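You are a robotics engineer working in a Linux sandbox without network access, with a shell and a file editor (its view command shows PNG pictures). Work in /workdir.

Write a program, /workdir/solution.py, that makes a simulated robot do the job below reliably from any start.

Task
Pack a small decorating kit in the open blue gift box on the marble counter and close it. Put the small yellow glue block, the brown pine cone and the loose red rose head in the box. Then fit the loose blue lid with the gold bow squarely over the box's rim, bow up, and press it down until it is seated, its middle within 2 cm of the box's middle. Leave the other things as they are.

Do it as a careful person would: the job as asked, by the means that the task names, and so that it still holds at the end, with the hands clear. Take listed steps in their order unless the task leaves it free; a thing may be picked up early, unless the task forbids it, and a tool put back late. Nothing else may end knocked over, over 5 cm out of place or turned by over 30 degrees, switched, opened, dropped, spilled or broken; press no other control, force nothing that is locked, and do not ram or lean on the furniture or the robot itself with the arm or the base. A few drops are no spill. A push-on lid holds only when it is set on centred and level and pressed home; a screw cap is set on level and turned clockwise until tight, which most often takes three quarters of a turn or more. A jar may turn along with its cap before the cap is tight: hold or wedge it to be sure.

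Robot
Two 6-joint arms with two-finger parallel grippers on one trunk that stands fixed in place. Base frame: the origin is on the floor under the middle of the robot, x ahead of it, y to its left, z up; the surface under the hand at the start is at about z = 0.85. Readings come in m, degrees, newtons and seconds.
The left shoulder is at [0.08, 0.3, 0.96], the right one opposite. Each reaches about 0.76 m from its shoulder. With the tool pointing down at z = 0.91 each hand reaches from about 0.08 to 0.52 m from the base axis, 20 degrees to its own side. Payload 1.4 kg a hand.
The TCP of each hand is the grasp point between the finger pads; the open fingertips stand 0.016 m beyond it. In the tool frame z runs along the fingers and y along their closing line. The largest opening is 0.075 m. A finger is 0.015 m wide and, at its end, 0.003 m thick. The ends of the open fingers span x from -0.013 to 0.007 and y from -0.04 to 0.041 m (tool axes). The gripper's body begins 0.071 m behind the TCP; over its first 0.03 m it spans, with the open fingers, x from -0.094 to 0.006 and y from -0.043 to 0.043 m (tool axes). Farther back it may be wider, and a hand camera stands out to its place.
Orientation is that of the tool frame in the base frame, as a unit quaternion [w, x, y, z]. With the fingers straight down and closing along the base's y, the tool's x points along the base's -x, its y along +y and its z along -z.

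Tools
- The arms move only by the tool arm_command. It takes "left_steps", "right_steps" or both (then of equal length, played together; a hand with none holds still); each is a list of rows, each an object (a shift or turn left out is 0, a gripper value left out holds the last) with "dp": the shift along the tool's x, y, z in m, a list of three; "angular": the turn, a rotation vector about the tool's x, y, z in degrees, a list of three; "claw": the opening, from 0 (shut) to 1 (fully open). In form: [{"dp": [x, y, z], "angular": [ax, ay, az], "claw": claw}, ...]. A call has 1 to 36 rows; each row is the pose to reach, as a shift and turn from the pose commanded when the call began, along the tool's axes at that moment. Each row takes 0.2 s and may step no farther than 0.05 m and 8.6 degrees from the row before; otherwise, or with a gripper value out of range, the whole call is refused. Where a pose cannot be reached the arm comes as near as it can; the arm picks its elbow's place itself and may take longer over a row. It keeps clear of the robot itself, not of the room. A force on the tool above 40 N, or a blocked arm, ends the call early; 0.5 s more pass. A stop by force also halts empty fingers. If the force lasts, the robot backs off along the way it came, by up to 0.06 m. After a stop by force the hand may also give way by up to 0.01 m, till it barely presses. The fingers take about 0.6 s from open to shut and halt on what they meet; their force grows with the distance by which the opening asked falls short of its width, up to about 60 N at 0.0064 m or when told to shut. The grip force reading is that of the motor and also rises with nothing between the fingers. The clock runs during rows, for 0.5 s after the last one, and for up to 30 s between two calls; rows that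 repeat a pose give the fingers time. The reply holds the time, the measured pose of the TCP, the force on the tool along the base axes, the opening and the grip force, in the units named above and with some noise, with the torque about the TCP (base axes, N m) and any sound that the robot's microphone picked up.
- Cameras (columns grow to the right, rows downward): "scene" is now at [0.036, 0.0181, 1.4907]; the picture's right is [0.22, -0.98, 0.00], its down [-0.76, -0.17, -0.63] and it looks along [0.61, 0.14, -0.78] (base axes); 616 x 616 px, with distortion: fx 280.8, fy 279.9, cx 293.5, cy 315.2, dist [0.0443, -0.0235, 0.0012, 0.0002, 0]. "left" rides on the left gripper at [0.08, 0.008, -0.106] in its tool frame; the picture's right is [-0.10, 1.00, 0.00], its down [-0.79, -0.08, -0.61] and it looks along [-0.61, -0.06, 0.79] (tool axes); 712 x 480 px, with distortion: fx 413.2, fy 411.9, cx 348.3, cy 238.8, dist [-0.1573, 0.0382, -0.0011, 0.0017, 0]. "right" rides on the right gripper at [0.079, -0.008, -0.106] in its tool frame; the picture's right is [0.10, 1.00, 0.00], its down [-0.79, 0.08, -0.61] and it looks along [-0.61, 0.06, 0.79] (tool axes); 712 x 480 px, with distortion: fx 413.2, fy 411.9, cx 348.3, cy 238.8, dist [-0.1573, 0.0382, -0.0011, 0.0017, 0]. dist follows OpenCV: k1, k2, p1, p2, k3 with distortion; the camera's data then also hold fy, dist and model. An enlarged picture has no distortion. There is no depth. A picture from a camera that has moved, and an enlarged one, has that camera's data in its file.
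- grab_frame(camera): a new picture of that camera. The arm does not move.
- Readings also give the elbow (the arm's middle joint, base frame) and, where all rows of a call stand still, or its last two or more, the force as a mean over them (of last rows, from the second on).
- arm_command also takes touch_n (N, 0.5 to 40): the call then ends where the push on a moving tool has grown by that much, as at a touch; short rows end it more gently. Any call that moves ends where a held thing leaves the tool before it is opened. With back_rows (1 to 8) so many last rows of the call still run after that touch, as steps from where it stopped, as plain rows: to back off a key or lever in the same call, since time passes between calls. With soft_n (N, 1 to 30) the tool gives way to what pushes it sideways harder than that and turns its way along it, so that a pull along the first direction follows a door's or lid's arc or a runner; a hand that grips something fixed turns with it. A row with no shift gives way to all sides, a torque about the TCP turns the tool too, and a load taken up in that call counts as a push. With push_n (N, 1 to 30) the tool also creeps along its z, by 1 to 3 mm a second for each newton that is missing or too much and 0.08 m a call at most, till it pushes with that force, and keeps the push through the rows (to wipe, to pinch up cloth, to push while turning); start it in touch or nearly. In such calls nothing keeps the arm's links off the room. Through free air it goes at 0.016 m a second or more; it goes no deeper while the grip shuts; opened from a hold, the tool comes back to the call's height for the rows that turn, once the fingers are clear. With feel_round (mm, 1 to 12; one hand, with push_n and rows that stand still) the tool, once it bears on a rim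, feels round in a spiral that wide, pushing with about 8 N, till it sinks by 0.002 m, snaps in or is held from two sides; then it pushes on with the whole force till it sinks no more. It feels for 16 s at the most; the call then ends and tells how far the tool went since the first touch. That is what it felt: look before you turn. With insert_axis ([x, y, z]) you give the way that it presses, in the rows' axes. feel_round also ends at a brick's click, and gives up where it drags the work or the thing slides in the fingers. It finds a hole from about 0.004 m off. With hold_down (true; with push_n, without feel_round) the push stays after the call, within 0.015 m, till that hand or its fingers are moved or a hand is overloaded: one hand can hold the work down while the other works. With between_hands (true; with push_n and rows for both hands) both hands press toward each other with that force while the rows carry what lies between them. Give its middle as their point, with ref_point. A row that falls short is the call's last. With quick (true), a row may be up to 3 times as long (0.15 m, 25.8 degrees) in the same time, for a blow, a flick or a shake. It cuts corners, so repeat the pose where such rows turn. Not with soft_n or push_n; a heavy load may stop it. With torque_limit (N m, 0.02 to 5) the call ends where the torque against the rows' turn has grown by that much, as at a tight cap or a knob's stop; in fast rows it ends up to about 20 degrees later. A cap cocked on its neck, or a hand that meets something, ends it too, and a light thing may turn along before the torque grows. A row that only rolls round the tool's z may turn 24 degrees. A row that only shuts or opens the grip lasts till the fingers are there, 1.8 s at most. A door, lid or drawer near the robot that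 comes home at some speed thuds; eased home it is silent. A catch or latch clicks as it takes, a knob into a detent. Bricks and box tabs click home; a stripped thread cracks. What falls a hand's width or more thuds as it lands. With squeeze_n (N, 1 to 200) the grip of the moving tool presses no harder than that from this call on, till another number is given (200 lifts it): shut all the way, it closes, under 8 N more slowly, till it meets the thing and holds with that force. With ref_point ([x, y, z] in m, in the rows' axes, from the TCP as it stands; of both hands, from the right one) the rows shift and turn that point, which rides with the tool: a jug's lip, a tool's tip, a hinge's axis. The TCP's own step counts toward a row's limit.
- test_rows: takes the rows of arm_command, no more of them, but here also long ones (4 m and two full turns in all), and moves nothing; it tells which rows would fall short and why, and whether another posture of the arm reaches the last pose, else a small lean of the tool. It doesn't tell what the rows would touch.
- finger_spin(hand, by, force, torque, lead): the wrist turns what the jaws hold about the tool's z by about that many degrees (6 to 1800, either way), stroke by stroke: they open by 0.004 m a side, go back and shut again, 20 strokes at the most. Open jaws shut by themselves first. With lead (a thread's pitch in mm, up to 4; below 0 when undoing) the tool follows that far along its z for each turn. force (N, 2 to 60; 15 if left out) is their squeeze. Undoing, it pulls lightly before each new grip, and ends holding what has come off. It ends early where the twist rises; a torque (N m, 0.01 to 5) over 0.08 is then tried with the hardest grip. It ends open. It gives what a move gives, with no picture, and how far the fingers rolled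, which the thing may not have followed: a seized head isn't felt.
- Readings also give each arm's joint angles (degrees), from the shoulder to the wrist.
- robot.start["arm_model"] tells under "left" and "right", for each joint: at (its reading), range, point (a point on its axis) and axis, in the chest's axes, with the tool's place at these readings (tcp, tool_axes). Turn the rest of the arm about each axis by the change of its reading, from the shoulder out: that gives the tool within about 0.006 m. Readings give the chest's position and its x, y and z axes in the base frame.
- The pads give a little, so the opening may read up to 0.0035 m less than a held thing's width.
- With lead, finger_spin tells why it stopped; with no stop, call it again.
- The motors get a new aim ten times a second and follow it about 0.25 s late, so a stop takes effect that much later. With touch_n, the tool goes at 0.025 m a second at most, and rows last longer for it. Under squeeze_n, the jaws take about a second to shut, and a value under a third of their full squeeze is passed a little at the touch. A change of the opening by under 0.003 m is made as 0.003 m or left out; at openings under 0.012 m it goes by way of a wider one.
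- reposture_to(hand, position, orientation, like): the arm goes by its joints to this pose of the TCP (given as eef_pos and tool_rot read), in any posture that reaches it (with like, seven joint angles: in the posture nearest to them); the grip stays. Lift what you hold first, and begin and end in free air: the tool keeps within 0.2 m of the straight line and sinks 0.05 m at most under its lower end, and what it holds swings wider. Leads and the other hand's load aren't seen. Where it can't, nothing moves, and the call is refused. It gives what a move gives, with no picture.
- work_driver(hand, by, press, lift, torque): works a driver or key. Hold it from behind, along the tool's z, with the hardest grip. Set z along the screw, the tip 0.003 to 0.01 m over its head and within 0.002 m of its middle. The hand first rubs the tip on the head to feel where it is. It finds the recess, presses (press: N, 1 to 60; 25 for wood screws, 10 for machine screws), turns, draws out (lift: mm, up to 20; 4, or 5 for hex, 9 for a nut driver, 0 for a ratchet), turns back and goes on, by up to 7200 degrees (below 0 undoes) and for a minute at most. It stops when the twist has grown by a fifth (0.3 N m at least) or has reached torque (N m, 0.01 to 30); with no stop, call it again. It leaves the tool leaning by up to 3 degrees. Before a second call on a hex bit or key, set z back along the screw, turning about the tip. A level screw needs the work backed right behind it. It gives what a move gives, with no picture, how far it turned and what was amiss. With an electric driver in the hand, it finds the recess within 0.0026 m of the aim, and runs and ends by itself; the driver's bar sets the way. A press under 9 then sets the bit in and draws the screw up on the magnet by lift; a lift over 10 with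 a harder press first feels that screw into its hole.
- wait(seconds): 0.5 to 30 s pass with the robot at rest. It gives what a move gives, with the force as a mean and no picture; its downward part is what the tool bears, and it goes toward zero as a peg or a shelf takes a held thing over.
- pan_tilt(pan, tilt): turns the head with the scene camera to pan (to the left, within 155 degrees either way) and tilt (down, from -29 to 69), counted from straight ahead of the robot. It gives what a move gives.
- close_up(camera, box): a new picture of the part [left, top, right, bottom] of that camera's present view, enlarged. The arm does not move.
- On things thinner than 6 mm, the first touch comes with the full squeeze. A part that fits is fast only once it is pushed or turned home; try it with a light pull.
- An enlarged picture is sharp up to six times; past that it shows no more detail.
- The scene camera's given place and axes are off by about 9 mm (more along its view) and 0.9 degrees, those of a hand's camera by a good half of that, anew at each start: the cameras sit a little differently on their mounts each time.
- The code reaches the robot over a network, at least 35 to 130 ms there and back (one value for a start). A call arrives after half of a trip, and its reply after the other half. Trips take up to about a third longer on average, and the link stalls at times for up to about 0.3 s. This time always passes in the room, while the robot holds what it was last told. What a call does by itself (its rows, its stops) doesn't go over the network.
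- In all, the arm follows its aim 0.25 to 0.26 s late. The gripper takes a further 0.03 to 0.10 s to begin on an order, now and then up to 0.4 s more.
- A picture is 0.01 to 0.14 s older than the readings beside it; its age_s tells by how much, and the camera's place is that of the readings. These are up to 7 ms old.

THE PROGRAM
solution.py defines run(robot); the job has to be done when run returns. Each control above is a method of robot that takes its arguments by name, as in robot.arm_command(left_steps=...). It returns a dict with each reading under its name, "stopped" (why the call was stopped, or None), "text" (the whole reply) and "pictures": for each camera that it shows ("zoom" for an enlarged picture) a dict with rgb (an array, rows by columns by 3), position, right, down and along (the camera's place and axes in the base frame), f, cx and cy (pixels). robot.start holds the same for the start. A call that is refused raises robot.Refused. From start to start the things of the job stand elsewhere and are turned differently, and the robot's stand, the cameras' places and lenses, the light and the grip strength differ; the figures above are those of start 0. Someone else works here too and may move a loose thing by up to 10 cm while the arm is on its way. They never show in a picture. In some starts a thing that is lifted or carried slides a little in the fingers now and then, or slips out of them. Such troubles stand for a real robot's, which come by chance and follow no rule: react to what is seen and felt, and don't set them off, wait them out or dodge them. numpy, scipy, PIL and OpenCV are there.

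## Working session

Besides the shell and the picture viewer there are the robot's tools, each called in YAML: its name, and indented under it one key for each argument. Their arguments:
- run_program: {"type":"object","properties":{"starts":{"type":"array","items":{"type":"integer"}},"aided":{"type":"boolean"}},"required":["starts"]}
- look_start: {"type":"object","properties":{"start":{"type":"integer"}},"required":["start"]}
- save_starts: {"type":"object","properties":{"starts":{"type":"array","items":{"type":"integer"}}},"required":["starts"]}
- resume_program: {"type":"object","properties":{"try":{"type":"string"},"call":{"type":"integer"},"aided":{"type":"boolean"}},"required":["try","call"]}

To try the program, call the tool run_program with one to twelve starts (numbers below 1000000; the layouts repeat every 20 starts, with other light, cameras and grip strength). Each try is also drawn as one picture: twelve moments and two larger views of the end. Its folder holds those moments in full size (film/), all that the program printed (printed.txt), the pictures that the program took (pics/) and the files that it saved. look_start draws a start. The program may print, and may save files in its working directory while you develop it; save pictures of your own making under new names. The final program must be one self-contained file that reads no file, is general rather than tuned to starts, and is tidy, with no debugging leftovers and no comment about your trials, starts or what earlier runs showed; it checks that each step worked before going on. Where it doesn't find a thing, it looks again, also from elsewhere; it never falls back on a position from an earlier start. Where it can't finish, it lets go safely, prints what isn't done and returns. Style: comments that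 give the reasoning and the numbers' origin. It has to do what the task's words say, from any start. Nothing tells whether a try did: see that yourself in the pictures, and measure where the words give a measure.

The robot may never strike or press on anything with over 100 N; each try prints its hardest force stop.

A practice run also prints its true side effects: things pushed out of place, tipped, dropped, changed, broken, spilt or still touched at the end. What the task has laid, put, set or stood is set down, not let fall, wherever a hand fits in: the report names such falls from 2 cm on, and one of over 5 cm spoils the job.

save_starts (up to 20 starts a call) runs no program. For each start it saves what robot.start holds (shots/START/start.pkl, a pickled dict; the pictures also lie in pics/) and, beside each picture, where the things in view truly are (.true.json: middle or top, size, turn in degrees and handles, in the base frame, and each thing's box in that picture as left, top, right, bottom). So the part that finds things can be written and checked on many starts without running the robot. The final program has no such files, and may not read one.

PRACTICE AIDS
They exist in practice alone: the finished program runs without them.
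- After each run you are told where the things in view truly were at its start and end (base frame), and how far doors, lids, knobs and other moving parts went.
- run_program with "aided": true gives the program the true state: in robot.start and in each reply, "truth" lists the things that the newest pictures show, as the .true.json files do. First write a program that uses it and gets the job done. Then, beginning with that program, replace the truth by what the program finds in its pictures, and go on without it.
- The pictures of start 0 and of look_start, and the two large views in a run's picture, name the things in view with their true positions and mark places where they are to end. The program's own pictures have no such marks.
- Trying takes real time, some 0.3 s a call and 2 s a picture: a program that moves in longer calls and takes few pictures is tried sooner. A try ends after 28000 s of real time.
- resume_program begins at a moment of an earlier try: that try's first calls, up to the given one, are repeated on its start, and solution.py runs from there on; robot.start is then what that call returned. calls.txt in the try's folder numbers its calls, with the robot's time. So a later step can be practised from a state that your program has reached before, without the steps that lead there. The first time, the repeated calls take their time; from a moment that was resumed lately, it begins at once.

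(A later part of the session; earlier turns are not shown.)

```bash
cd /workdir; wc -l src/*.py; ls runs tmp
```

```text
  179 src/a_head.py
  114 src/b_kin.py
  150 src/c_things.py
  199 src/d_vis.py
   37 src/dev_log.py
  162 src/e_arm.py
  257 src/f_plan.py
  137 src/g_eyes.py
   54 src/h_job.py
 1289 total
runs:
002_start0
003_start0
003_start10
003_start17
004_start0
005_start1
006_start1
007_start1
008_start1
008_start4

tmp:
armdev.py
collect.py
exp.py
exp2.py
exp3.py
fits.pkl
lay.py
lib.py
lib2.py
m.png
o1.txt
o2.txt
t1.py
t10.py
t11.py
t12.py
t13.py
t14.py
t15.py
t16.py
t17.py
t18.py
t2.py
t3.py
t4.py
t5.py
t6.py
t7.py
t8.py
t9.py
```

```bash
cd /workdir; cat src/a_head.py src/b_kin.py src/c_things.py
```

```text
"""Packs the glue block, the pine cone and the rose head into the gift box and fits its lid.

The joints are soft and their readings are some degrees off, while the lid has only 1.5 mm of
play on the box. So one Kalman filter estimates the cameras' mounts, the joints' offsets and the
things' places from every picture, and all moves are planned on that estimate against a model of
the hand. Units are metres, radians and newtons; a pose is a 4 x 4 matrix.
"""
from functools import cached_property
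from itertools import product

import cv2
import numpy as np
from scipy.spatial.transform import Rotation

TABLE = 0.85                             # height of the counter, as given with the robot
UP = np.array([0.0, 0.0, 1.0])
SIDES = np.array([[1.0, 0, 0], [0, 1, 0], [-1, 0, 0], [0, -1, 0]])
DOWN_TOOL = np.diag([-1.0, 1.0, -1.0])   # fingers straight down, closing along y
DEGREE = np.pi / 180


# ---------------------------------------------------------------- poses and numerics

def turn(axis, angle):
    """Rotation matrices about a coordinate axis (0, 1 or 2), for one angle or many."""
    angle = np.asarray(angle, float)
    i, j = (axis + 1) % 3, (axis + 2) % 3
    out = np.zeros(angle.shape + (3, 3))
    out[..., axis, axis] = 1.0
    out[..., i, i] = out[..., j, j] = np.cos(angle)
    out[..., j, i] = np.sin(angle)
    out[..., i, j] = -np.sin(angle)
    return out


def frame(rot=np.eye(3), pos=(0, 0, 0)):
    """Poses from rotations and positions (one or many of either)."""
    rot, pos = np.asarray(rot, float), np.asarray(pos, float)
    out = np.zeros(np.broadcast_shapes(rot.shape[:-2], pos.shape[:-1]) + (4, 4))
    out[..., :3, :3] = rot
    out[..., :3, 3] = pos
    out[..., 3, 3] = 1.0
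    return out


def vectors(*parts):
    return np.stack(np.broadcast_arrays(*parts), -1).astype(float)


def standing(x, y, yaw, height=TABLE):
    return frame(turn(2, yaw), vectors(x, y, height))


def inverse(pose):
    rot = np.swapaxes(pose[..., :3, :3], -1, -2)
    return frame(rot, -(rot @ pose[..., :3, 3:])[..., 0])


def carry(pose, points):
    """Points (n x 3) of a pose's own frame, in the outer frame; for one pose or many."""
    return np.asarray(points) @ np.swapaxes(pose[..., :3, :3], -1, -2) + pose[..., None, :3, 3]


def shifted(pose, shift):
    return frame(pose[..., :3, :3], pose[..., :3, 3] + shift)


def nudged(pose, step):
    """The pose shifted by step[:3] and turned about its own origin by step[3:] (outer axes)."""
    step = np.asarray(step, float)
    rot = Rotation.from_rotvec(step[..., 3:].reshape(-1, 3)).as_matrix()
    return frame(rot.reshape(step.shape[:-1] + (3, 3)) @ pose[..., :3, :3],
                 pose[..., :3, 3] + step[..., :3])


def difference(goal, pose):
    """The step for which nudged(pose, step) is the goal."""
    rot = Rotation.from_matrix(goal[..., :3, :3] @ np.swapaxes(pose[..., :3, :3], -1, -2))
    return np.concatenate([goal[..., :3, 3] - pose[..., :3, 3], rot.as_rotvec()], -1)


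def between(first, last, count=8):
    """A straight way of poses."""
    return nudged(first, np.linspace(0, 1, count)[:, None] * difference(last, first))


def yaw_of(pose):
    return np.arctan2(pose[1, 0], pose[0, 0])


def tilt_of(pose):
    return np.arccos(np.clip(pose[..., 2, 2], -1, 1))


def wrapped(angle, period):
    return (angle + period / 2) % period - period / 2


def norm(vector):
    return np.linalg.norm(vector, axis=-1)


def ramp(value, low, high):
    return np.clip((value - low) / (high - low), 0, 1)


def jacobian(function, size, step=1e-5):
    """A function's value and slope at zero."""
    value = function(np.zeros(size))
    return value, np.stack([(function(step * unit) - value) / step for unit in np.eye(size)], -1)


def cheapest(cost, ranges, rounds):
    """Minimises a cost over ranges by differential evolution; gives the values and their cost.

    The cost takes one array of samples for each range.
    """
    random = np.random.default_rng(0)
    low, high = np.array(ranges, float).T
    samples = random.uniform(low, high, (15 * rounds, len(low)))
    costs = cost(*samples.T)
    for k in range(rounds):
        order = np.argsort(costs)[:int(120 - 85 * k / rounds)]
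        samples, costs = samples[order], costs[order]
        leader, first, second = (samples[random.integers(count, size=len(samples))]
                                 for count in (len(samples) // 5, len(samples), len(samples)))
        step = (leader - samples + first - second) * random.uniform(0.3, 0.9, (len(samples), 1))
        trials = np.clip(samples + step * (random.random(step.shape) < 0.8), low, high)
        trial_costs = cost(*trials.T)
        better = trial_costs < costs
        samples[better], costs[better] = trials[better], trial_costs[better]
    return samples[costs.argmin()], costs.min()


class Belief:
    """A Kalman filter over named groups of corrections."""

    def __init__(self):
        self.mean, self.cov, self.slots = np.zeros(0), np.zeros((0, 0)), {}

    def __getitem__(self, name):
        return self.mean[self.slots[name]]

    def reset(self, name, spread):
        """Starts a group anew at zero, independent of all the others."""
        if name not in self.slots:
            self.slots[name] = slice(len(self.mean), len(self.mean) + len(spread))
            self.mean, self.cov = (np.pad(a, (0, len(spread))) for a in (self.mean, self.cov))
        slot = self.slots[name]
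        self.mean[slot] = self.cov[slot] = self.cov[:, slot] = 0
        self.loosen(name, spread)

    def loosen(self, name, spread):
        self.cov[self.slots[name], self.slots[name]] += np.diag(np.square(spread))

    def learn(self, miss, limit=np.inf):
        """Takes in a measurement; `miss` gives its error under the belief, in its own spreads.

        One that lies more than `limit` spreads from what is expected is refused (False).
        """
        prior = self.mean

        def miss_at(mean):
            self.mean = mean
            return miss()

        mean = prior
        for _ in range(3):
            value, slope = jacobian(lambda step: miss_at(mean + step), len(mean))
            surprise = slope @ (mean - prior) - value
            weight = np.linalg.inv(slope @ self.cov @ slope.T + np.eye(len(value)))
            gain = self.cov @ slope.T @ weight
            mean = prior + gain @ surprise
        if surprise @ weight @ surprise > limit ** 2:
            self.mean = prior
            return False
        keep = np.eye(len(mean)) - gain @ slope
        self.mean, self.cov = mean, keep @ self.cov @ keep.T + gain @ gain.T
        return True


# ---------------------------------------------------------------- the arm's geometry

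class Linkage:
    """Closed-form kinematics of one arm, with the lengths taken from the robot's arm model.

    The arm is a turntable, three parallel pitch joints and a two-joint wrist. A posture holds
    their angles: azimuth, upper arm from upright, elbow's bend, wrist's pitch, swing and roll.
    """

    def __init__(self, start, side):
        model = start["arm_model"][side]
        point, axis = np.array(model["point"]), np.array(model["axis"])
        at, self.range = np.radians(model["at"]), np.radians(model["range"])
        self.base = np.array(start["chest position"]) + [point[0, 0], point[0, 1], point[1, 2]]
        self.offset = norm(point[1, :2] - point[0, :2])
        self.upper, self.fore = norm(point[3] - point[1]), norm(point[4] - point[3])
        bend = np.arccos((point[3] - point[1]) @ (point[4] - point[3]) / self.upper / self.fore)
        self.straight = at[3] - bend              # the elbow's reading when it is stretched
        wrist = point[6] + axis[6] * ((point[5] - point[6]) @ axis[6])
        self.neck = norm(wrist - point[4])
        self.wrist = np.array(model["tool_axes"]) @ (wrist - model["tcp"]) * [1, 0, 1]

    def posture(self, pose):
        """Postures for tool poses; beyond the reach the elbow's bend comes out negative."""
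        rot = pose[..., :3, :3]
        wrist = pose[..., :3, 3] + rot @ self.wrist - self.base
        azimuth = np.arctan2(wrist[..., 1], wrist[..., 0])
        local = turn(2, -azimuth) @ rot @ DOWN_TOOL
        lean = -np.arctan2(local[..., 0, 2], local[..., 2, 2])
        swing = -np.arcsin(np.clip(local[..., 1, 2], -1, 1))
        roll = np.arctan2(local[..., 1, 0], local[..., 1, 1])
        out = norm(wrist[..., :2]) - self.offset - self.neck * np.sin(lean)
        up = wrist[..., 2] + self.neck * np.cos(lean)
        cosine = (out**2 + up**2 - self.upper**2 - self.fore**2) / (2 * self.upper * self.fore)
        bend = np.arccos(np.clip(cosine, -1, 1))
        upper = np.arctan2(out, up) - np.arctan2(self.fore * np.sin(bend),
                                                 self.upper + self.fore * np.cos(bend))
        return vectors(azimuth, upper, bend - np.arccosh(np.maximum(cosine, 1)),
                       np.pi - lean - upper - bend, swing, roll)

    def room(self, posture):
        """How far the tool may stray before the arm is stretched or a joint at its end."""
        _, _, bend, pitch, swing, roll = np.moveaxis(posture, -1, 0)
        reach = np.sign(bend) * (self.upper + self.fore) * (1 - np.cos(bend / 2))
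        # The swing stays 15 degrees short of its end, where two joints of the wrist line up.
        spare = np.min([self.range[3, 1] - self.straight - bend, self.range[6, 1] - abs(roll),
                        self.range[4, 1] - abs(pitch - self.straight),
                        self.range[5, 1] - 105 * DEGREE - abs(swing)], axis=0)
        return np.minimum(reach, 0.15 * spare)    # the hand is about 0.15 m long

    def joints(self, posture):
        """Places of the shoulder, the elbow, the wrist's pitch joint and the wrist's centre."""
        azimuth, slopes = posture[..., :1], np.cumsum(posture[..., 1:4], -1)
        lengths = np.array([self.upper, self.fore, self.neck])
        out = np.cumsum(np.insert(lengths * np.sin(slopes), 0, self.offset, -1), -1)
        up = np.cumsum(np.insert(lengths * np.cos(slopes), 0, 0, -1), -1)
        return self.base + vectors(out * np.cos(azimuth), out * np.sin(azimuth), up)

    def pose(self, posture):
        azimuth, upper, bend, pitch, swing, roll = np.moveaxis(posture, -1, 0)
        rot = (turn(2, azimuth) @ turn(1, upper + bend + pitch - np.pi) @ turn(0, swing)
               @ turn(2, roll) @ DOWN_TOOL)
        return frame(rot, self.joints(posture)[..., 3, :] - rot @ self.wrist)

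    def bearing(self, point):
        """The azimuth of a point, seen from the arm's base."""
        return np.arctan2(point[..., 1] - self.base[1], point[..., 0] - self.base[0])


def pointing(heading, pitch, bank=0.0):
    """Tool axes that close square to a heading and pitch the fingers forward along it.

    `bank` tips the closing line out of the level.
    """
    return turn(2, heading) @ turn(0, bank) @ turn(1, -np.asarray(pitch)) @ DOWN_TOOL


def block(xs, ys, zs):
    """The eight corners of a cuboid."""
    return np.array(list(product(xs, ys, zs)), float)


# The gripper in tool axes. Opening, fingertips and body are from the robot's description; the
# rest is measured on pictures of the hand. A finger's sections are z, least x and thickness.
OPEN = 0.075
FINGER = np.array([[0.016, -0.008, 0.003], [0.0, -0.015, 0.006], [-0.02, -0.028, 0.012],
                   [-0.04, -0.048, 0.018], [-0.054, -0.09, 0.023], [-0.07, -0.094, 0.023]])
BODY = block((-0.096, 0.008), (-0.045, 0.045), (-0.092, -0.068))
MOTOR = block((-0.074, -0.014), (-0.03, 0.03), (-0.2, -0.092))
STALK = block((-0.014, 0.075), (-0.013, 0.013), (-0.122, -0.108))
CAMERA = carry(frame(turn(1, -38 * DEGREE), (0.088, 0, -0.116)),
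               block((-0.015, 0.015), (-0.022, 0.022), (-0.015, 0.015)))
LINK_RADIUS = 0.05


def finger_pieces(width):
    """Both fingers at an opening, as convex pieces of eight corners."""
    return [np.array([[x, sign * (width / 2 + y), z] for z, least, thick in FINGER[k:k + 2]
                      for x in (least, 0.006) for y in (0, thick)])
            for sign in (-1, 1) for k in range(len(FINGER) - 1)]


def wire(pieces, spacing):
    """Points along the edges of pieces of eight corners, thinned out where they crowd."""
    points = np.concatenate([
        np.linspace(piece[k], piece[k | bit], int(norm(piece[k] - piece[k | bit]) / spacing) + 2)
        for piece in pieces for k in range(8) for bit in (1, 2, 4) if not k & bit])
    kept = []
    for point in points:
        if not kept or norm(np.array(kept) - point).min() > 0.003:
            kept.append(point)
    return np.array(kept)


# ---------------------------------------------------------------- the things

# All sizes are measured on calibrated pictures. A thing's origin is the middle of its foot.
BOX_HALF, BOX_WALL, BOX_HIGH, BOX_FLOOR = 0.0654, 0.00135, 0.0966, 0.004
LID_HALF, LID_HIGH, LID_BEVEL, LID_CORNER = 0.0695, 0.0296, 0.0016, 0.0044
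LID_SEAT = BOX_HIGH - 0.027                  # height of the seated lid's foot
RIBBON_HALF, RIBBON_TOP = 0.0091, 0.0303     # the lid's ribbon runs along the lid's x
BOW_SKEW = 9 * DEGREE                        # the loops do not lie quite square to the ribbon
BOW = carry(frame(turn(2, BOW_SKEW)), block((-0.01, 0.01), (-0.042, 0.042), (LID_HIGH, 0.052)))


def rings(*sections):
    """Points on a round body, from its heights and radii."""
    angles = np.arange(12) * np.pi / 6
    return np.concatenate([vectors(r * np.cos(angles), r * np.sin(angles), z) for z, r in sections])


class Thing:
    """A thing of the job: its shape and colour, and the estimate of where it is."""

    period = 0.0      # it looks the same after this turn; 0 if round
    edges = None      # for the exact fit of its pose

    def __init__(self, belief):
        self.belief, self.anchor, self.holder, self.packed = belief, None, None, False

    @property
    def pose(self):
        pose = nudged(self.anchor, self.belief[self.name])
        return self.holder.tool @ pose if self.holder else pose

    @property
    def middle(self):
        return self.pose[:3, 3] + self.high / 2 * self.pose[:3, 2]

    def stand(self, pose, spread=0.05, height=TABLE):
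        """Starts the estimate anew, with the thing standing level near a pose."""
        self.anchor, self.holder = standing(*pose[:2, 3], yaw_of(pose), height), None
        self.belief.reset(self.name, [spread, spread, 0, 0, 0, 10 * spread])

    def free(self, pose, spread, holder=None):
        """The same for a thing that may lie anyhow, or that rides in a hand."""
        self.anchor, self.holder = inverse(holder.tool) @ pose if holder else pose, holder
        self.belief.reset(self.name, np.repeat([spread, 20 * spread], 3))

    def patches(self, eye):
        """Convex pieces that show the thing's colour to an eye, and pieces that interrupt it."""
        return [self.hull], []


class Glue(Thing):
    name, colour, period = "glue block", "yellow", np.pi / 2
    half, high, corner = 0.02, 0.022, 0.004
    hull = np.r_[block((-0.02, 0.02), (-0.017, 0.017), (0.003, 0.019)),
                 block((-0.017, 0.017), (-0.02, 0.02), (0.003, 0.019)),
                 block((-0.017, 0.017), (-0.017, 0.017), (0, 0.022))]
    bulk = hull
    # Its width between the fingers, the height of the grip, the most bank of the closing line,
    # the tilt from which it rights itself when let go, and the squeeze.
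    width, waist, bank, lean, squeeze = 0.04, 0.013, 5 * DEGREE, 12 * DEGREE, 10.0


class Cone(Thing):
    name, colour = "pine cone", "brown"
    half, high, corner = 0.022, 0.056, 0.022
    hull = rings((0.002, 0.013), (0.014, 0.02), (0.03, 0.018), (0.046, 0.011), (0.056, 0.003))
    bulk = rings((0.002, 0.02), (0.03, 0.022), (0.056, 0.012))
    width, waist, bank, lean, squeeze = 0.042, 0.024, 10 * DEGREE, 6 * DEGREE, 10.0


class Rose(Thing):
    name, colour = "rose head", "red"
    half, high, corner = 0.02, 0.034, 0.02      # with its sepals
    hull = rings((0.003, 0.005), (0.008, 0.011), (0.017, 0.014), (0.026, 0.011), (0.031, 0.005))
    bulk = rings((0.003, 0.015), (0.017, 0.02), (0.034, 0.015))
    width, waist, bank, lean, squeeze = 0.034, 0.017, 15 * DEGREE, 20 * DEGREE, 4.0


def along(first, last, inward, count):
    """Samples of a straight edge: rows of point, direction and way to the blue side."""
    points = first + np.linspace(0.05, 0.95, count)[:, None] * (last - first)
    return np.c_[points, np.tile(np.r_[(last - first) / norm(last - first), inward], (count, 1))]


class Box(Thing):
    name, colour, period = "gift box", "blue", np.pi / 2
    half, high, corner = BOX_HALF, BOX_HIGH, 0.0
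    hull = block((-half, half), (-half, half), (0, high))

    def patches(self, eye):
        return [self.hull[self.hull @ out > 0] for out in SIDES if eye @ out > BOX_HALF], []

    def edges(self, eye):
        """The edges where the box's blue ends, seen from an eye in the box's frame.

        A far wall shows only its thin blue rim; it is marked by having no blue side.
        """
        facing = SIDES @ eye > BOX_HALF
        rows, top = [], BOX_HIGH * UP
        for k, out in enumerate(SIDES):
            side = SIDES[(k + 1) % 4]
            left, right = BOX_HALF * (out - side), BOX_HALF * (out + side)
            if facing[k]:
                inner = 1 - BOX_WALL / BOX_HALF
                rows.append(along(inner * left + top, inner * right + top, out - UP, 30))
                rows.append(along(left, right, UP, 16))
            else:
                rows.append(along(left + top, right + top, 0 * out, 30))
            if facing[k] != facing[(k + 1) % 4]:
                rows.append(along(right, right + top, -(out + side), 18))
        return np.concatenate(rows)


class Lid(Thing):
    name, colour, period = "lid", "blue", np.pi
    half, high, corner = LID_HALF, LID_HIGH, LID_CORNER
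    hull = block((-half, half), (-half, half), (0, high))
    bulk = wire([hull], 0.02)

    def patches(self, eye):
        return [self.hull], [block((-LID_HALF, LID_HALF), (-RIBBON_HALF, RIBBON_HALF), [LID_HIGH]),
                             BOW]

    def edges(self, eye):
        """The same as for the box; the lid's top and corners are bevelled."""
        facing = SIDES @ eye > LID_HALF
        rows, core = [], LID_HALF - LID_BEVEL
        for k, out in enumerate(SIDES):
            side = SIDES[(k + 1) % 4]
            if facing[k]:
                middle, inward = LID_HALF * out, UP
            elif (eye - core * out - LID_HIGH * UP) @ (out + UP) > 0:
                middle, inward = LID_HALF * out + (LID_HIGH - LID_BEVEL) * UP, UP - out
            else:
                middle, inward = core * out + LID_HIGH * UP, -out
            edge = along(middle - core * side, middle + core * side, inward, 30)
            rows.append(edge[abs(edge[:, 1]) > RIBBON_HALF + 0.003])
            if facing[k] != facing[(k + 1) % 4]:
                near, far = (out, side) if facing[k] else (side, out)
                if (eye - LID_HALF * near - core * far) @ (near + far) > 0:
                    near, far = far, near
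                corner = LID_HALF * near + (LID_HALF - LID_CORNER) * far
                rows.append(along(corner, corner + (LID_HIGH - LID_BEVEL) * UP, -(out + side), 6))
        if eye[2] > 2 * LID_HIGH:
            for end, out in product(SIDES[::2], SIDES[1::2]):
                start = RIBBON_HALF * out + RIBBON_TOP * UP
                rows.append(along(start + 0.02 * end, start + core * end, out, 8))
        return np.concatenate(rows)
```

```bash
cd /workdir; cat src/d_vis.py src/e_arm.py
```

```text
# ---------------------------------------------------------------- pictures

def camera_pose(picture):
    """A picture's camera as the robot tells it (x right, y down, z along)."""
    axes = np.stack([picture["right"], picture["down"], picture["along"]], 1)
    return frame(Rotation.from_matrix(axes).as_matrix(), picture["position"])


class View:
    """A picture with its lens; `camera` gives the camera's pose under the present belief."""

    def __init__(self, picture, camera):
        self.rgb = cv2.GaussianBlur(np.float32(picture["rgb"])[..., :3], (0, 0), 0.8)
        self.focal = np.array([picture["f"], picture.get("fy", picture["f"])])
        self.centre = np.array([picture["cx"], picture["cy"]])
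        self.lens = np.array(picture.get("dist", np.zeros(5)), float)
        self.camera, self.pose = camera, camera()
        self.cool = self.rgb[..., 2] - self.rgb[..., 0]
        self.hidden = np.zeros(self.cool.shape, np.float32)

    def project(self, points, pose=None):
        """Pixels of points; those behind or far beside the camera land outside the picture."""
        pose = self.pose if pose is None else pose
        local = (np.asarray(points) - pose[:3, 3]) @ pose[:3, :3]
        x, y = np.moveaxis(local[..., :2] / np.maximum(local[..., 2:], 1e-3), -1, 0)
        k1, k2, p1, p2 = self.lens[:4]
        r2 = np.minimum(x * x + y * y, 3.0)
        gain = 1 + k1 * r2 + k2 * r2 * r2
        bent = vectors(x * gain + 2 * p1 * x * y + p2 * (r2 + 2 * x * x),
                       y * gain + p1 * (r2 + 2 * y * y) + 2 * p2 * x * y)
        return np.clip(bent, -10, 10) * self.focal + self.centre

    def on_level(self, pixel, height):
        """Where the ray through a pixel meets a level plane."""
        flat = cv2.undistortPointsIter(np.reshape((pixel - self.centre) / self.focal, (1, 1, 2)),
                                       np.eye(3), self.lens, None, None, (3, 30, 1e-8))
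        ray, eye = self.pose[:3, :3] @ np.r_[flat.ravel(), 1], self.pose[:3, 3]
        return eye + ray * (height - eye[2]) / min(ray[2], -1e-3)

    def eye_in(self, pose):
        return carry(inverse(pose), [self.pose[:3, 3]])[0]

    def sample(self, layer, pixels, outside=0.0):
        pixels = np.asarray(pixels, np.float32)
        flat = pixels.reshape(-1, 2)
        padded = np.resize(flat, (-(-len(flat) // 512), 512, 2))     # OpenCV limits a map's sides
        values = cv2.remap(layer, padded, None, cv2.INTER_LINEAR,
                           borderMode=cv2.BORDER_CONSTANT, borderValue=outside)
        return values.ravel()[:len(flat)].reshape(pixels.shape[:-1])

    def hide(self, pieces):
        """Marks what convex pieces cover, with a few pixels to spare, as the hidden part."""
        mask = np.zeros(self.cool.shape, np.uint8)
        for piece in pieces:
            ahead = piece[(piece - self.pose[:3, 3]) @ self.pose[:3, 2] > 0.02]
            if len(ahead):
                cv2.fillConvexPoly(mask, cv2.convexHull(np.int32(self.project(ahead))), 1)
        self.hidden = np.float32(cv2.dilate(mask, np.ones((9, 9))))

    @cached_property
    def counter(self):
        """The marble's colour in this picture; light and colour cast are judged against it."""
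        red, green, blue = np.moveaxis(self.rgb, -1, 0)
        beige = (red > green) & (green > 1.12 * blue) & (red < 1.9 * blue) & (green > 70)
        return np.median(self.rgb[beige], 0) if beige.mean() > 0.02 else np.array([160, 140, 110])

    def colour(self, name):
        """How surely (0 to 1) each pixel has a colour. The ramps lie midway to the look-alikes."""
        red, green, blue = np.moveaxis(np.log((self.rgb + 8) / (self.counter + 8)), -1, 0)
        if name == "blue":      # but not the teal of a tape dispenser
            return ramp(blue - red, 0.35, 0.6) * ramp(2 * green - red - blue, 0.25, 0.05)
        if name == "yellow":    # bright, and neither the green of a leaf nor red
            return (ramp((red + green) / 2 - blue, 0.1, 0.28) * ramp(red, -0.4, -0.15)
                    * ramp(abs(red - green - 0.12), 0.32, 0.22))
        if name == "brown":     # dark, warmer than the grey gripper, and not red
            return (ramp(green, -0.35, -0.7) * ramp(red - blue, -0.1, 0.12)
                    * ramp(red - green, 0.8, 0.55))
        return ramp(red - green, 0.55, 0.9) * ramp(red, -1.2, -0.8)


class Match:
    """The best of some poses of a thing, each slid over a view by up to `reach` metres.

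    `score` is the share of the thing's colour in its outline less that in a band round it;
    `seen` is the share of the outline that is not hidden. `layer` holds the colour, centred on
    zero so that hidden pixels count neither way.
    """

    def __init__(self, view, layer, thing, poses, reach):
        self.score, self.seen, self.pose = 0.0, 0.0, poses[0]
        middle = poses[0, :3, 3] + thing.high / 2 * UP
        centre = view.project(middle)
        # The picture is resampled so that the thing spans 48 cells.
        cell = abs(view.project(carry(poses[0], thing.hull)) - centre).max() / 24
        slide = int(min(reach * view.focal[0] / norm(middle - view.pose[:3, 3]) / cell, 150)) + 1
        steps = np.arange(-32 - slide, 33 + slide) * cell
        grid = centre + vectors(steps, steps[:, None])
        window = view.sample(layer, grid)
        if window.max() < 0.25:
            return
        for pose in poses:
            inside = np.zeros((65, 65), np.uint8)
            for value, pieces in zip((1, 0), thing.patches(view.eye_in(pose))):
                for piece in pieces:
                    cells = (view.project(carry(pose, piece)) - centre) / cell + 32
                    cv2.fillConvexPoly(inside, cv2.convexHull(np.int32(16 * cells)), value, 8, 4)
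            band = cv2.dilate(inside, np.ones((9, 9))) - inside
            kernel = np.float32(inside / max(inside.sum(), 1) - band / max(band.sum(), 1))
            _, score, _, (u, v) = cv2.minMaxLoc(cv2.matchTemplate(window, kernel, cv2.TM_CCORR))
            if score > self.score:
                covered = view.sample(view.hidden, grid[v:v + 65, u:u + 65][inside > 0], 1.0)
                self.score, self.seen, self.pixel = score, 1 - covered.mean(), grid[v + 32, u + 32]
                self.pose = shifted(pose, view.on_level(self.pixel, middle[2]) - middle)


def match_edges(view, thing, pose, reach):
    """Looks up to `reach` pixels to either side of each model edge for the end of the blue.

    Gives the model points that found it, the pixels where, the normals, and how many were in view.
    """
    rows = thing.edges(view.eye_in(pose))
    rows = rows[view.sample(view.hidden, view.project(carry(pose, rows[:, :3])), 1.0) < 0.1]
    points, thin = rows[:, :3], ~rows[:, 6:].any(1)
    if not len(rows):
        return points, None, None, 0
    pixels, ahead, inward = (view.project(carry(pose, points + 0.001 * step))
                             for step in (0, rows[:, 3:6], rows[:, 6:]))
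    tangents = (ahead - pixels) / (norm(ahead - pixels)[:, None] + 1e-9)
    normals = tangents[:, ::-1] * [1, -1]
    normals[np.sum(normals * (inward - pixels), 1) < 0] *= -1
    steps = np.arange(-reach - 4.5, reach + 4.6, 0.5)
    track = pixels[:, None] + steps[:, None] * normals[:, None]
    cool = sum(view.sample(view.cool, track + side * tangents[:, None], np.nan)
               for side in (-1.5, 0, 1.5)) / 3
    # A thin rim is a ridge over 4 pixels to either side, any other edge a step over 1.
    ridge = cool[:, 8:-8] - (cool[:, :-16] + cool[:, 16:]) / 2
    answer = np.nan_to_num(np.where(thin[:, None], ridge, cool[:, 10:-6] - cool[:, 6:-10]))
    answer[view.sample(view.hidden, track[:, 8:-8], 1.0) > 0.1] = 0
    steps = steps[8:-8]
    best = np.argmax((answer * (1 - 0.4 * (steps / reach) ** 2))[:, 1:-1], 1) + 1
    before, peak, after = (answer[np.arange(len(best)), best + k] for k in (-1, 0, 1))
    good = (peak > 8) & (peak >= np.maximum(before, after))       # 8 levels: above the grain
    offset = steps[best] + 0.25 * (before - after) / np.minimum(before - 2 * peak + after, -1e-6)
    found = pixels + offset[:, None] * normals
    return points[good], found[good], normals[good], len(points)


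class Fit:
    """The pose of the box or the lid, refined on its edges in a view.

    `share` is the part of the edges in view that the picture bears out, `count` their number,
    `weight` the information matrix of the pose (for nudged steps, at one pixel of noise).
    """

    def __init__(self, view, thing, pose, reach=14):
        guess, prior = pose, np.repeat([0.01, 0.05], 3) ** -2.0
        self.pose, self.share, self.count, self.weight = pose, 0.0, 0, np.zeros((6, 6))
        for width in (reach, 0.7 * reach, 0.5 * reach, max(reach / 3, 3), 3, 2, 2):
            points, found, normals, total = match_edges(view, thing, pose, width)
            if len(points) < 12:
                return
            for _ in range(3):
                miss, slope = jacobian(lambda step: np.sum(
                    (view.project(carry(nudged(pose, step), points)) - found) * normals, 1), 6)
                trust = 1 / (1 + (3 * miss / width) ** 2) / max(width / 3, 1) ** 2
                weight = slope.T @ (slope * trust[:, None])
                pull = slope.T @ (trust * miss) + prior * difference(pose, guess)
                pose = nudged(pose, -np.linalg.solve(weight + np.diag(prior), pull))
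        self.pose, self.weight = pose, weight
        self.count = int(np.sum(abs(miss) < 1))
        self.share = self.count / total


def fingertip(sign):
    """The corner of an open finger that its hand's camera sees as the tip, in tool axes."""
    return np.array([0.007, sign * (OPEN / 2 + 0.00125), 0.014])


def find_tip(view, tool, sign):
    """The pixel of an open fingertip, or None where something dark behind it spoils its outline."""
    tip, root = view.project(carry(tool, [fingertip(sign), [0, sign * (OPEN / 2 + 0.004), -0.035]]))
    light = view.rgb.mean(2) + 3 * np.maximum(view.cool + 5, 0)       # blue counts as light
    (u, v), (left, top) = np.int32(root), np.int32(tip) - 50
    dark = np.percentile(light[v - 15:v + 15, u - 15:u + 15], 70)
    back = min(np.median(light[top:top + 40, left + 20:left + 80]), 3 * dark)
    mask = np.zeros(light.shape, np.uint8)
    window = np.s_[top:, min(left, u - 20):max(left + 100, u + 20)]
    mask[window] = light[window] < (dark + back) / 2
    labels = cv2.connectedComponents(cv2.morphologyEx(mask, cv2.MORPH_OPEN, np.ones((5, 5))))[1]
    if not labels[v, u] or back < 1.5 * dark:
        return None
    rows, columns = np.nonzero(labels == labels[v, u])
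    below = rows - rows.min()
    widths = np.array([np.sum(below == k) for k in (5, 15, 30)])
    if np.any(abs(widths - [12.5, 21.5, 33.5]) > [3, 4, 6]):          # the taper of a clean tip
        return None
    return np.array([columns[below < 8].mean(), rows.min()])


# ---------------------------------------------------------------- moving an arm

class Trouble(Exception):
    """A step did not work; the message says what was seen or felt."""


class Arm:
    """One arm. Its methods take true poses; the joints' offsets and friction are hidden here."""

    # Friction lets each joint lag this far behind its command, either way.
    PLAY = np.array([0.15, 0.6, 0.55, 0.45, 0.3, 0.3]) * DEGREE

    # The joints' stiffness in N m a radian, from their lag under a known load.
    STIFFNESS = np.array([80, 80, 80, 10, 10, 10])

    def __init__(self, robot, side, belief):
        self.robot, self.side, self.belief = robot, side, belief
        self.link = Linkage(robot.start, side)
        self.take(robot.start)
        self.command, self.play, self.bias = self.read, np.zeros(6), np.zeros(6)
        self.eye = inverse(self.read) @ camera_pose(robot.start["pictures"][side])
        self.load, self.tips = None, {-1: [], 1: []}
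        # The spreads cover the errors that the robot's description gives.
        belief.reset(side, np.r_[np.array([1, 1.5, 1.5, 3, 2.5, 2.5]) * DEGREE, [0.004] * 3])
        belief.reset(side + " eye", np.repeat([0.004, 0.4 * DEGREE], 3))

    def take(self, reply):
        rot = Rotation.from_quat(np.roll(reply[self.side + "_tool_rot"], -1)).as_matrix()
        self.read = frame(rot, reply[self.side + "_eef_pos"])
        self.width = reply[self.side + "_width"]

    def pose(self, posture):
        """The true tool pose at a posture as the motors read it."""
        error = self.belief[self.side]
        return shifted(self.link.pose(posture + error[:6]), error[6:])

    def posture(self, pose):
        """The posture that the motors read at a true tool pose."""
        error = self.belief[self.side]
        return self.link.posture(shifted(pose, -error[6:])) - error[:6]

    @property
    def tool(self):
        return self.pose(self.link.posture(self.read))

    @property
    def mount(self):
        return nudged(self.eye, self.belief[self.side + " eye"])

    def pieces(self):
        """The hand and the arm as convex pieces in the base frame."""
        tool, joints = self.tool, self.link.joints(self.link.posture(self.read))
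        ball = block(*[(-LINK_RADIUS, LINK_RADIUS)] * 3)
        return ([carry(tool, piece) for piece in finger_pieces(self.width) + [BODY]],
                [carry(tool, piece) for piece in (MOTOR, STALK, CAMERA)]
                + [np.r_[first + ball, last + ball] for first, last in zip(joints, joints[1:])])

    def view(self, picture=None):
        """A picture from the hand's camera. The first ones also show where that really sits."""
        picture = picture or self.robot.grab_frame(camera=self.side)["pictures"][self.side]
        posture = self.link.posture(camera_pose(picture) @ inverse(self.eye))
        view = View(picture, lambda: self.pose(posture) @ self.mount)
        for sign, found in self.tips.items():
            if self.width > OPEN - 0.001 and len(found) < 2:
                pixel = find_tip(view, self.pose(posture), sign)
                found += [] if pixel is None else [pixel]
                if len(found) == 2 and norm(found[0] - found[1]) > 2:    # one of them is wrong
                    del found[0]
                elif len(found) == 2:
                    self.belief.learn(lambda: view.project(fingertip(sign), self.mount) - pixel, 5)
        return view

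    def send(self, commands, claw=None, **options):
        """Plays commanded poses as rows. Gives the reason if the robot stopped early."""
        for first in range(0, len(commands), 36):
            part = commands[first:first + 36]
            steps = difference(inverse(self.command) @ part, np.eye(4))
            rows = [{"dp": step[:3].tolist(), "angular": np.degrees(step[3:]).tolist()}
                    for step in steps]
            if claw is not None:
                rows[0]["claw"] = claw
            self.reply = self.robot.arm_command(**{self.side + "_steps": rows}, **options)
            self.take(self.reply)
            self.command = part[-1]
            if self.reply["stopped"] or "out of reach" in self.reply["text"]:
                self.command = self.link.pose(self.link.posture(self.read) + self.play + self.bias)
                return self.reply["stopped"] or "a pose was out of reach"
        return None

    def move(self, poses, pace=0.03, **options):
        """Goes through poses, at most `pace` metres a row, easing in and out.

        A joint that reverses gets its play added to the command, so the tool stays on the way.
        """
        marks = np.r_[[self.link.posture(self.read)], self.posture(np.reshape(poses, (-1, 4, 4)))]
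        way = self.link.pose(marks)
        steps = difference(way[1:], way[:-1])
        at = np.r_[0, np.cumsum(np.maximum(norm(steps[:, :3]) / pace, norm(steps[:, 3:]) / 0.1))]
        for count in range(int(1.5 * at[-1]) + 2, 400):
            eased = at[-1] * (1 - np.cos(np.linspace(0, np.pi, count + 1))) / 2
            postures = np.stack([np.interp(eased, at, joint) for joint in marks.T], 1)
            plays = [self.play]
            for step in np.diff(postures, axis=0):
                plays.append(np.clip(plays[-1] + 6 * step, -self.PLAY, self.PLAY))
            commands = self.link.pose((postures + plays + self.bias)[1:])
            steps = difference(commands, np.r_[[self.command], commands[:-1]])
            if norm(steps[:, :3]).max() < 0.048 and norm(steps[:, 3:]).max() < 8 * DEGREE:
                break
        self.play = plays[-1]
        stopped = self.send(np.r_[commands, commands[-1:]], **options)
        now = self.link.posture(self.read)
        if not stopped:
            # What lag is left is play in a joint that hardly moved, and sag in the others.
            lag = self.link.posture(self.command) - now
            self.play = np.where(abs(now - marks[0]) > DEGREE, self.play,
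                                 np.clip(lag - self.bias, -self.PLAY, self.PLAY))
            self.bias = np.clip(lag - self.play, -2 * DEGREE, 2 * DEGREE)
        # The joints' offsets drift a little with the posture.
        self.belief.loosen(self.side, np.sqrt(abs(now - marks[0]).max())
                           * np.r_[[0.25 * DEGREE] * 6, [0.0008] * 3])
        return stopped

    def go(self, poses, pace=0.03, **options):
        """A move that has to get through."""
        stopped = self.move(poses, pace, **options)
        if stopped:
            raise Trouble(f"the {self.side} arm stopped: {stopped}")

    def settle(self, goal, within=0.0015):
        for _ in range(4):
            error = difference(goal, self.tool)
            if norm(error[:3]) + 0.03 * norm(error[3:]) < within:
                break
            self.go(goal)

    def press(self, pose, force):
        """Pushes straight down at a pose; a force of 0 ends the push.

        The wrist is eight times softer than the arm, so a command that merely lay deeper would
        push aslant. Each joint is instead commanded ahead by its own share of the load.
        """
        posture = self.posture(pose)
        height = jacobian(lambda step: self.pose(posture + step)[2, 3], 6)[1]
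        goal = posture + self.bias - force * height / self.STIFFNESS - np.sign(force * height) * self.PLAY
        now = self.link.posture(self.command)
        count = int(abs(goal - now).max() / (2 * DEGREE)) + 2
        postures = np.linspace(now, goal, count + 1)[np.r_[1:count + 1, count, count]]
        self.play = -np.sign(force * height) * self.PLAY
        return self.send(self.link.pose(postures))

    def open(self, width=OPEN):
        self.send(np.array([self.command] * 2), claw=min(width / OPEN, 1.0))

    def shut(self, squeeze):
        """Closes until the fingers have come to rest."""
        for _ in range(4):
            before = self.width
            self.send(np.array([self.command] * 3), claw=0.0, squeeze_n=squeeze)
            if abs(self.width - before) < 0.001:
                break
```

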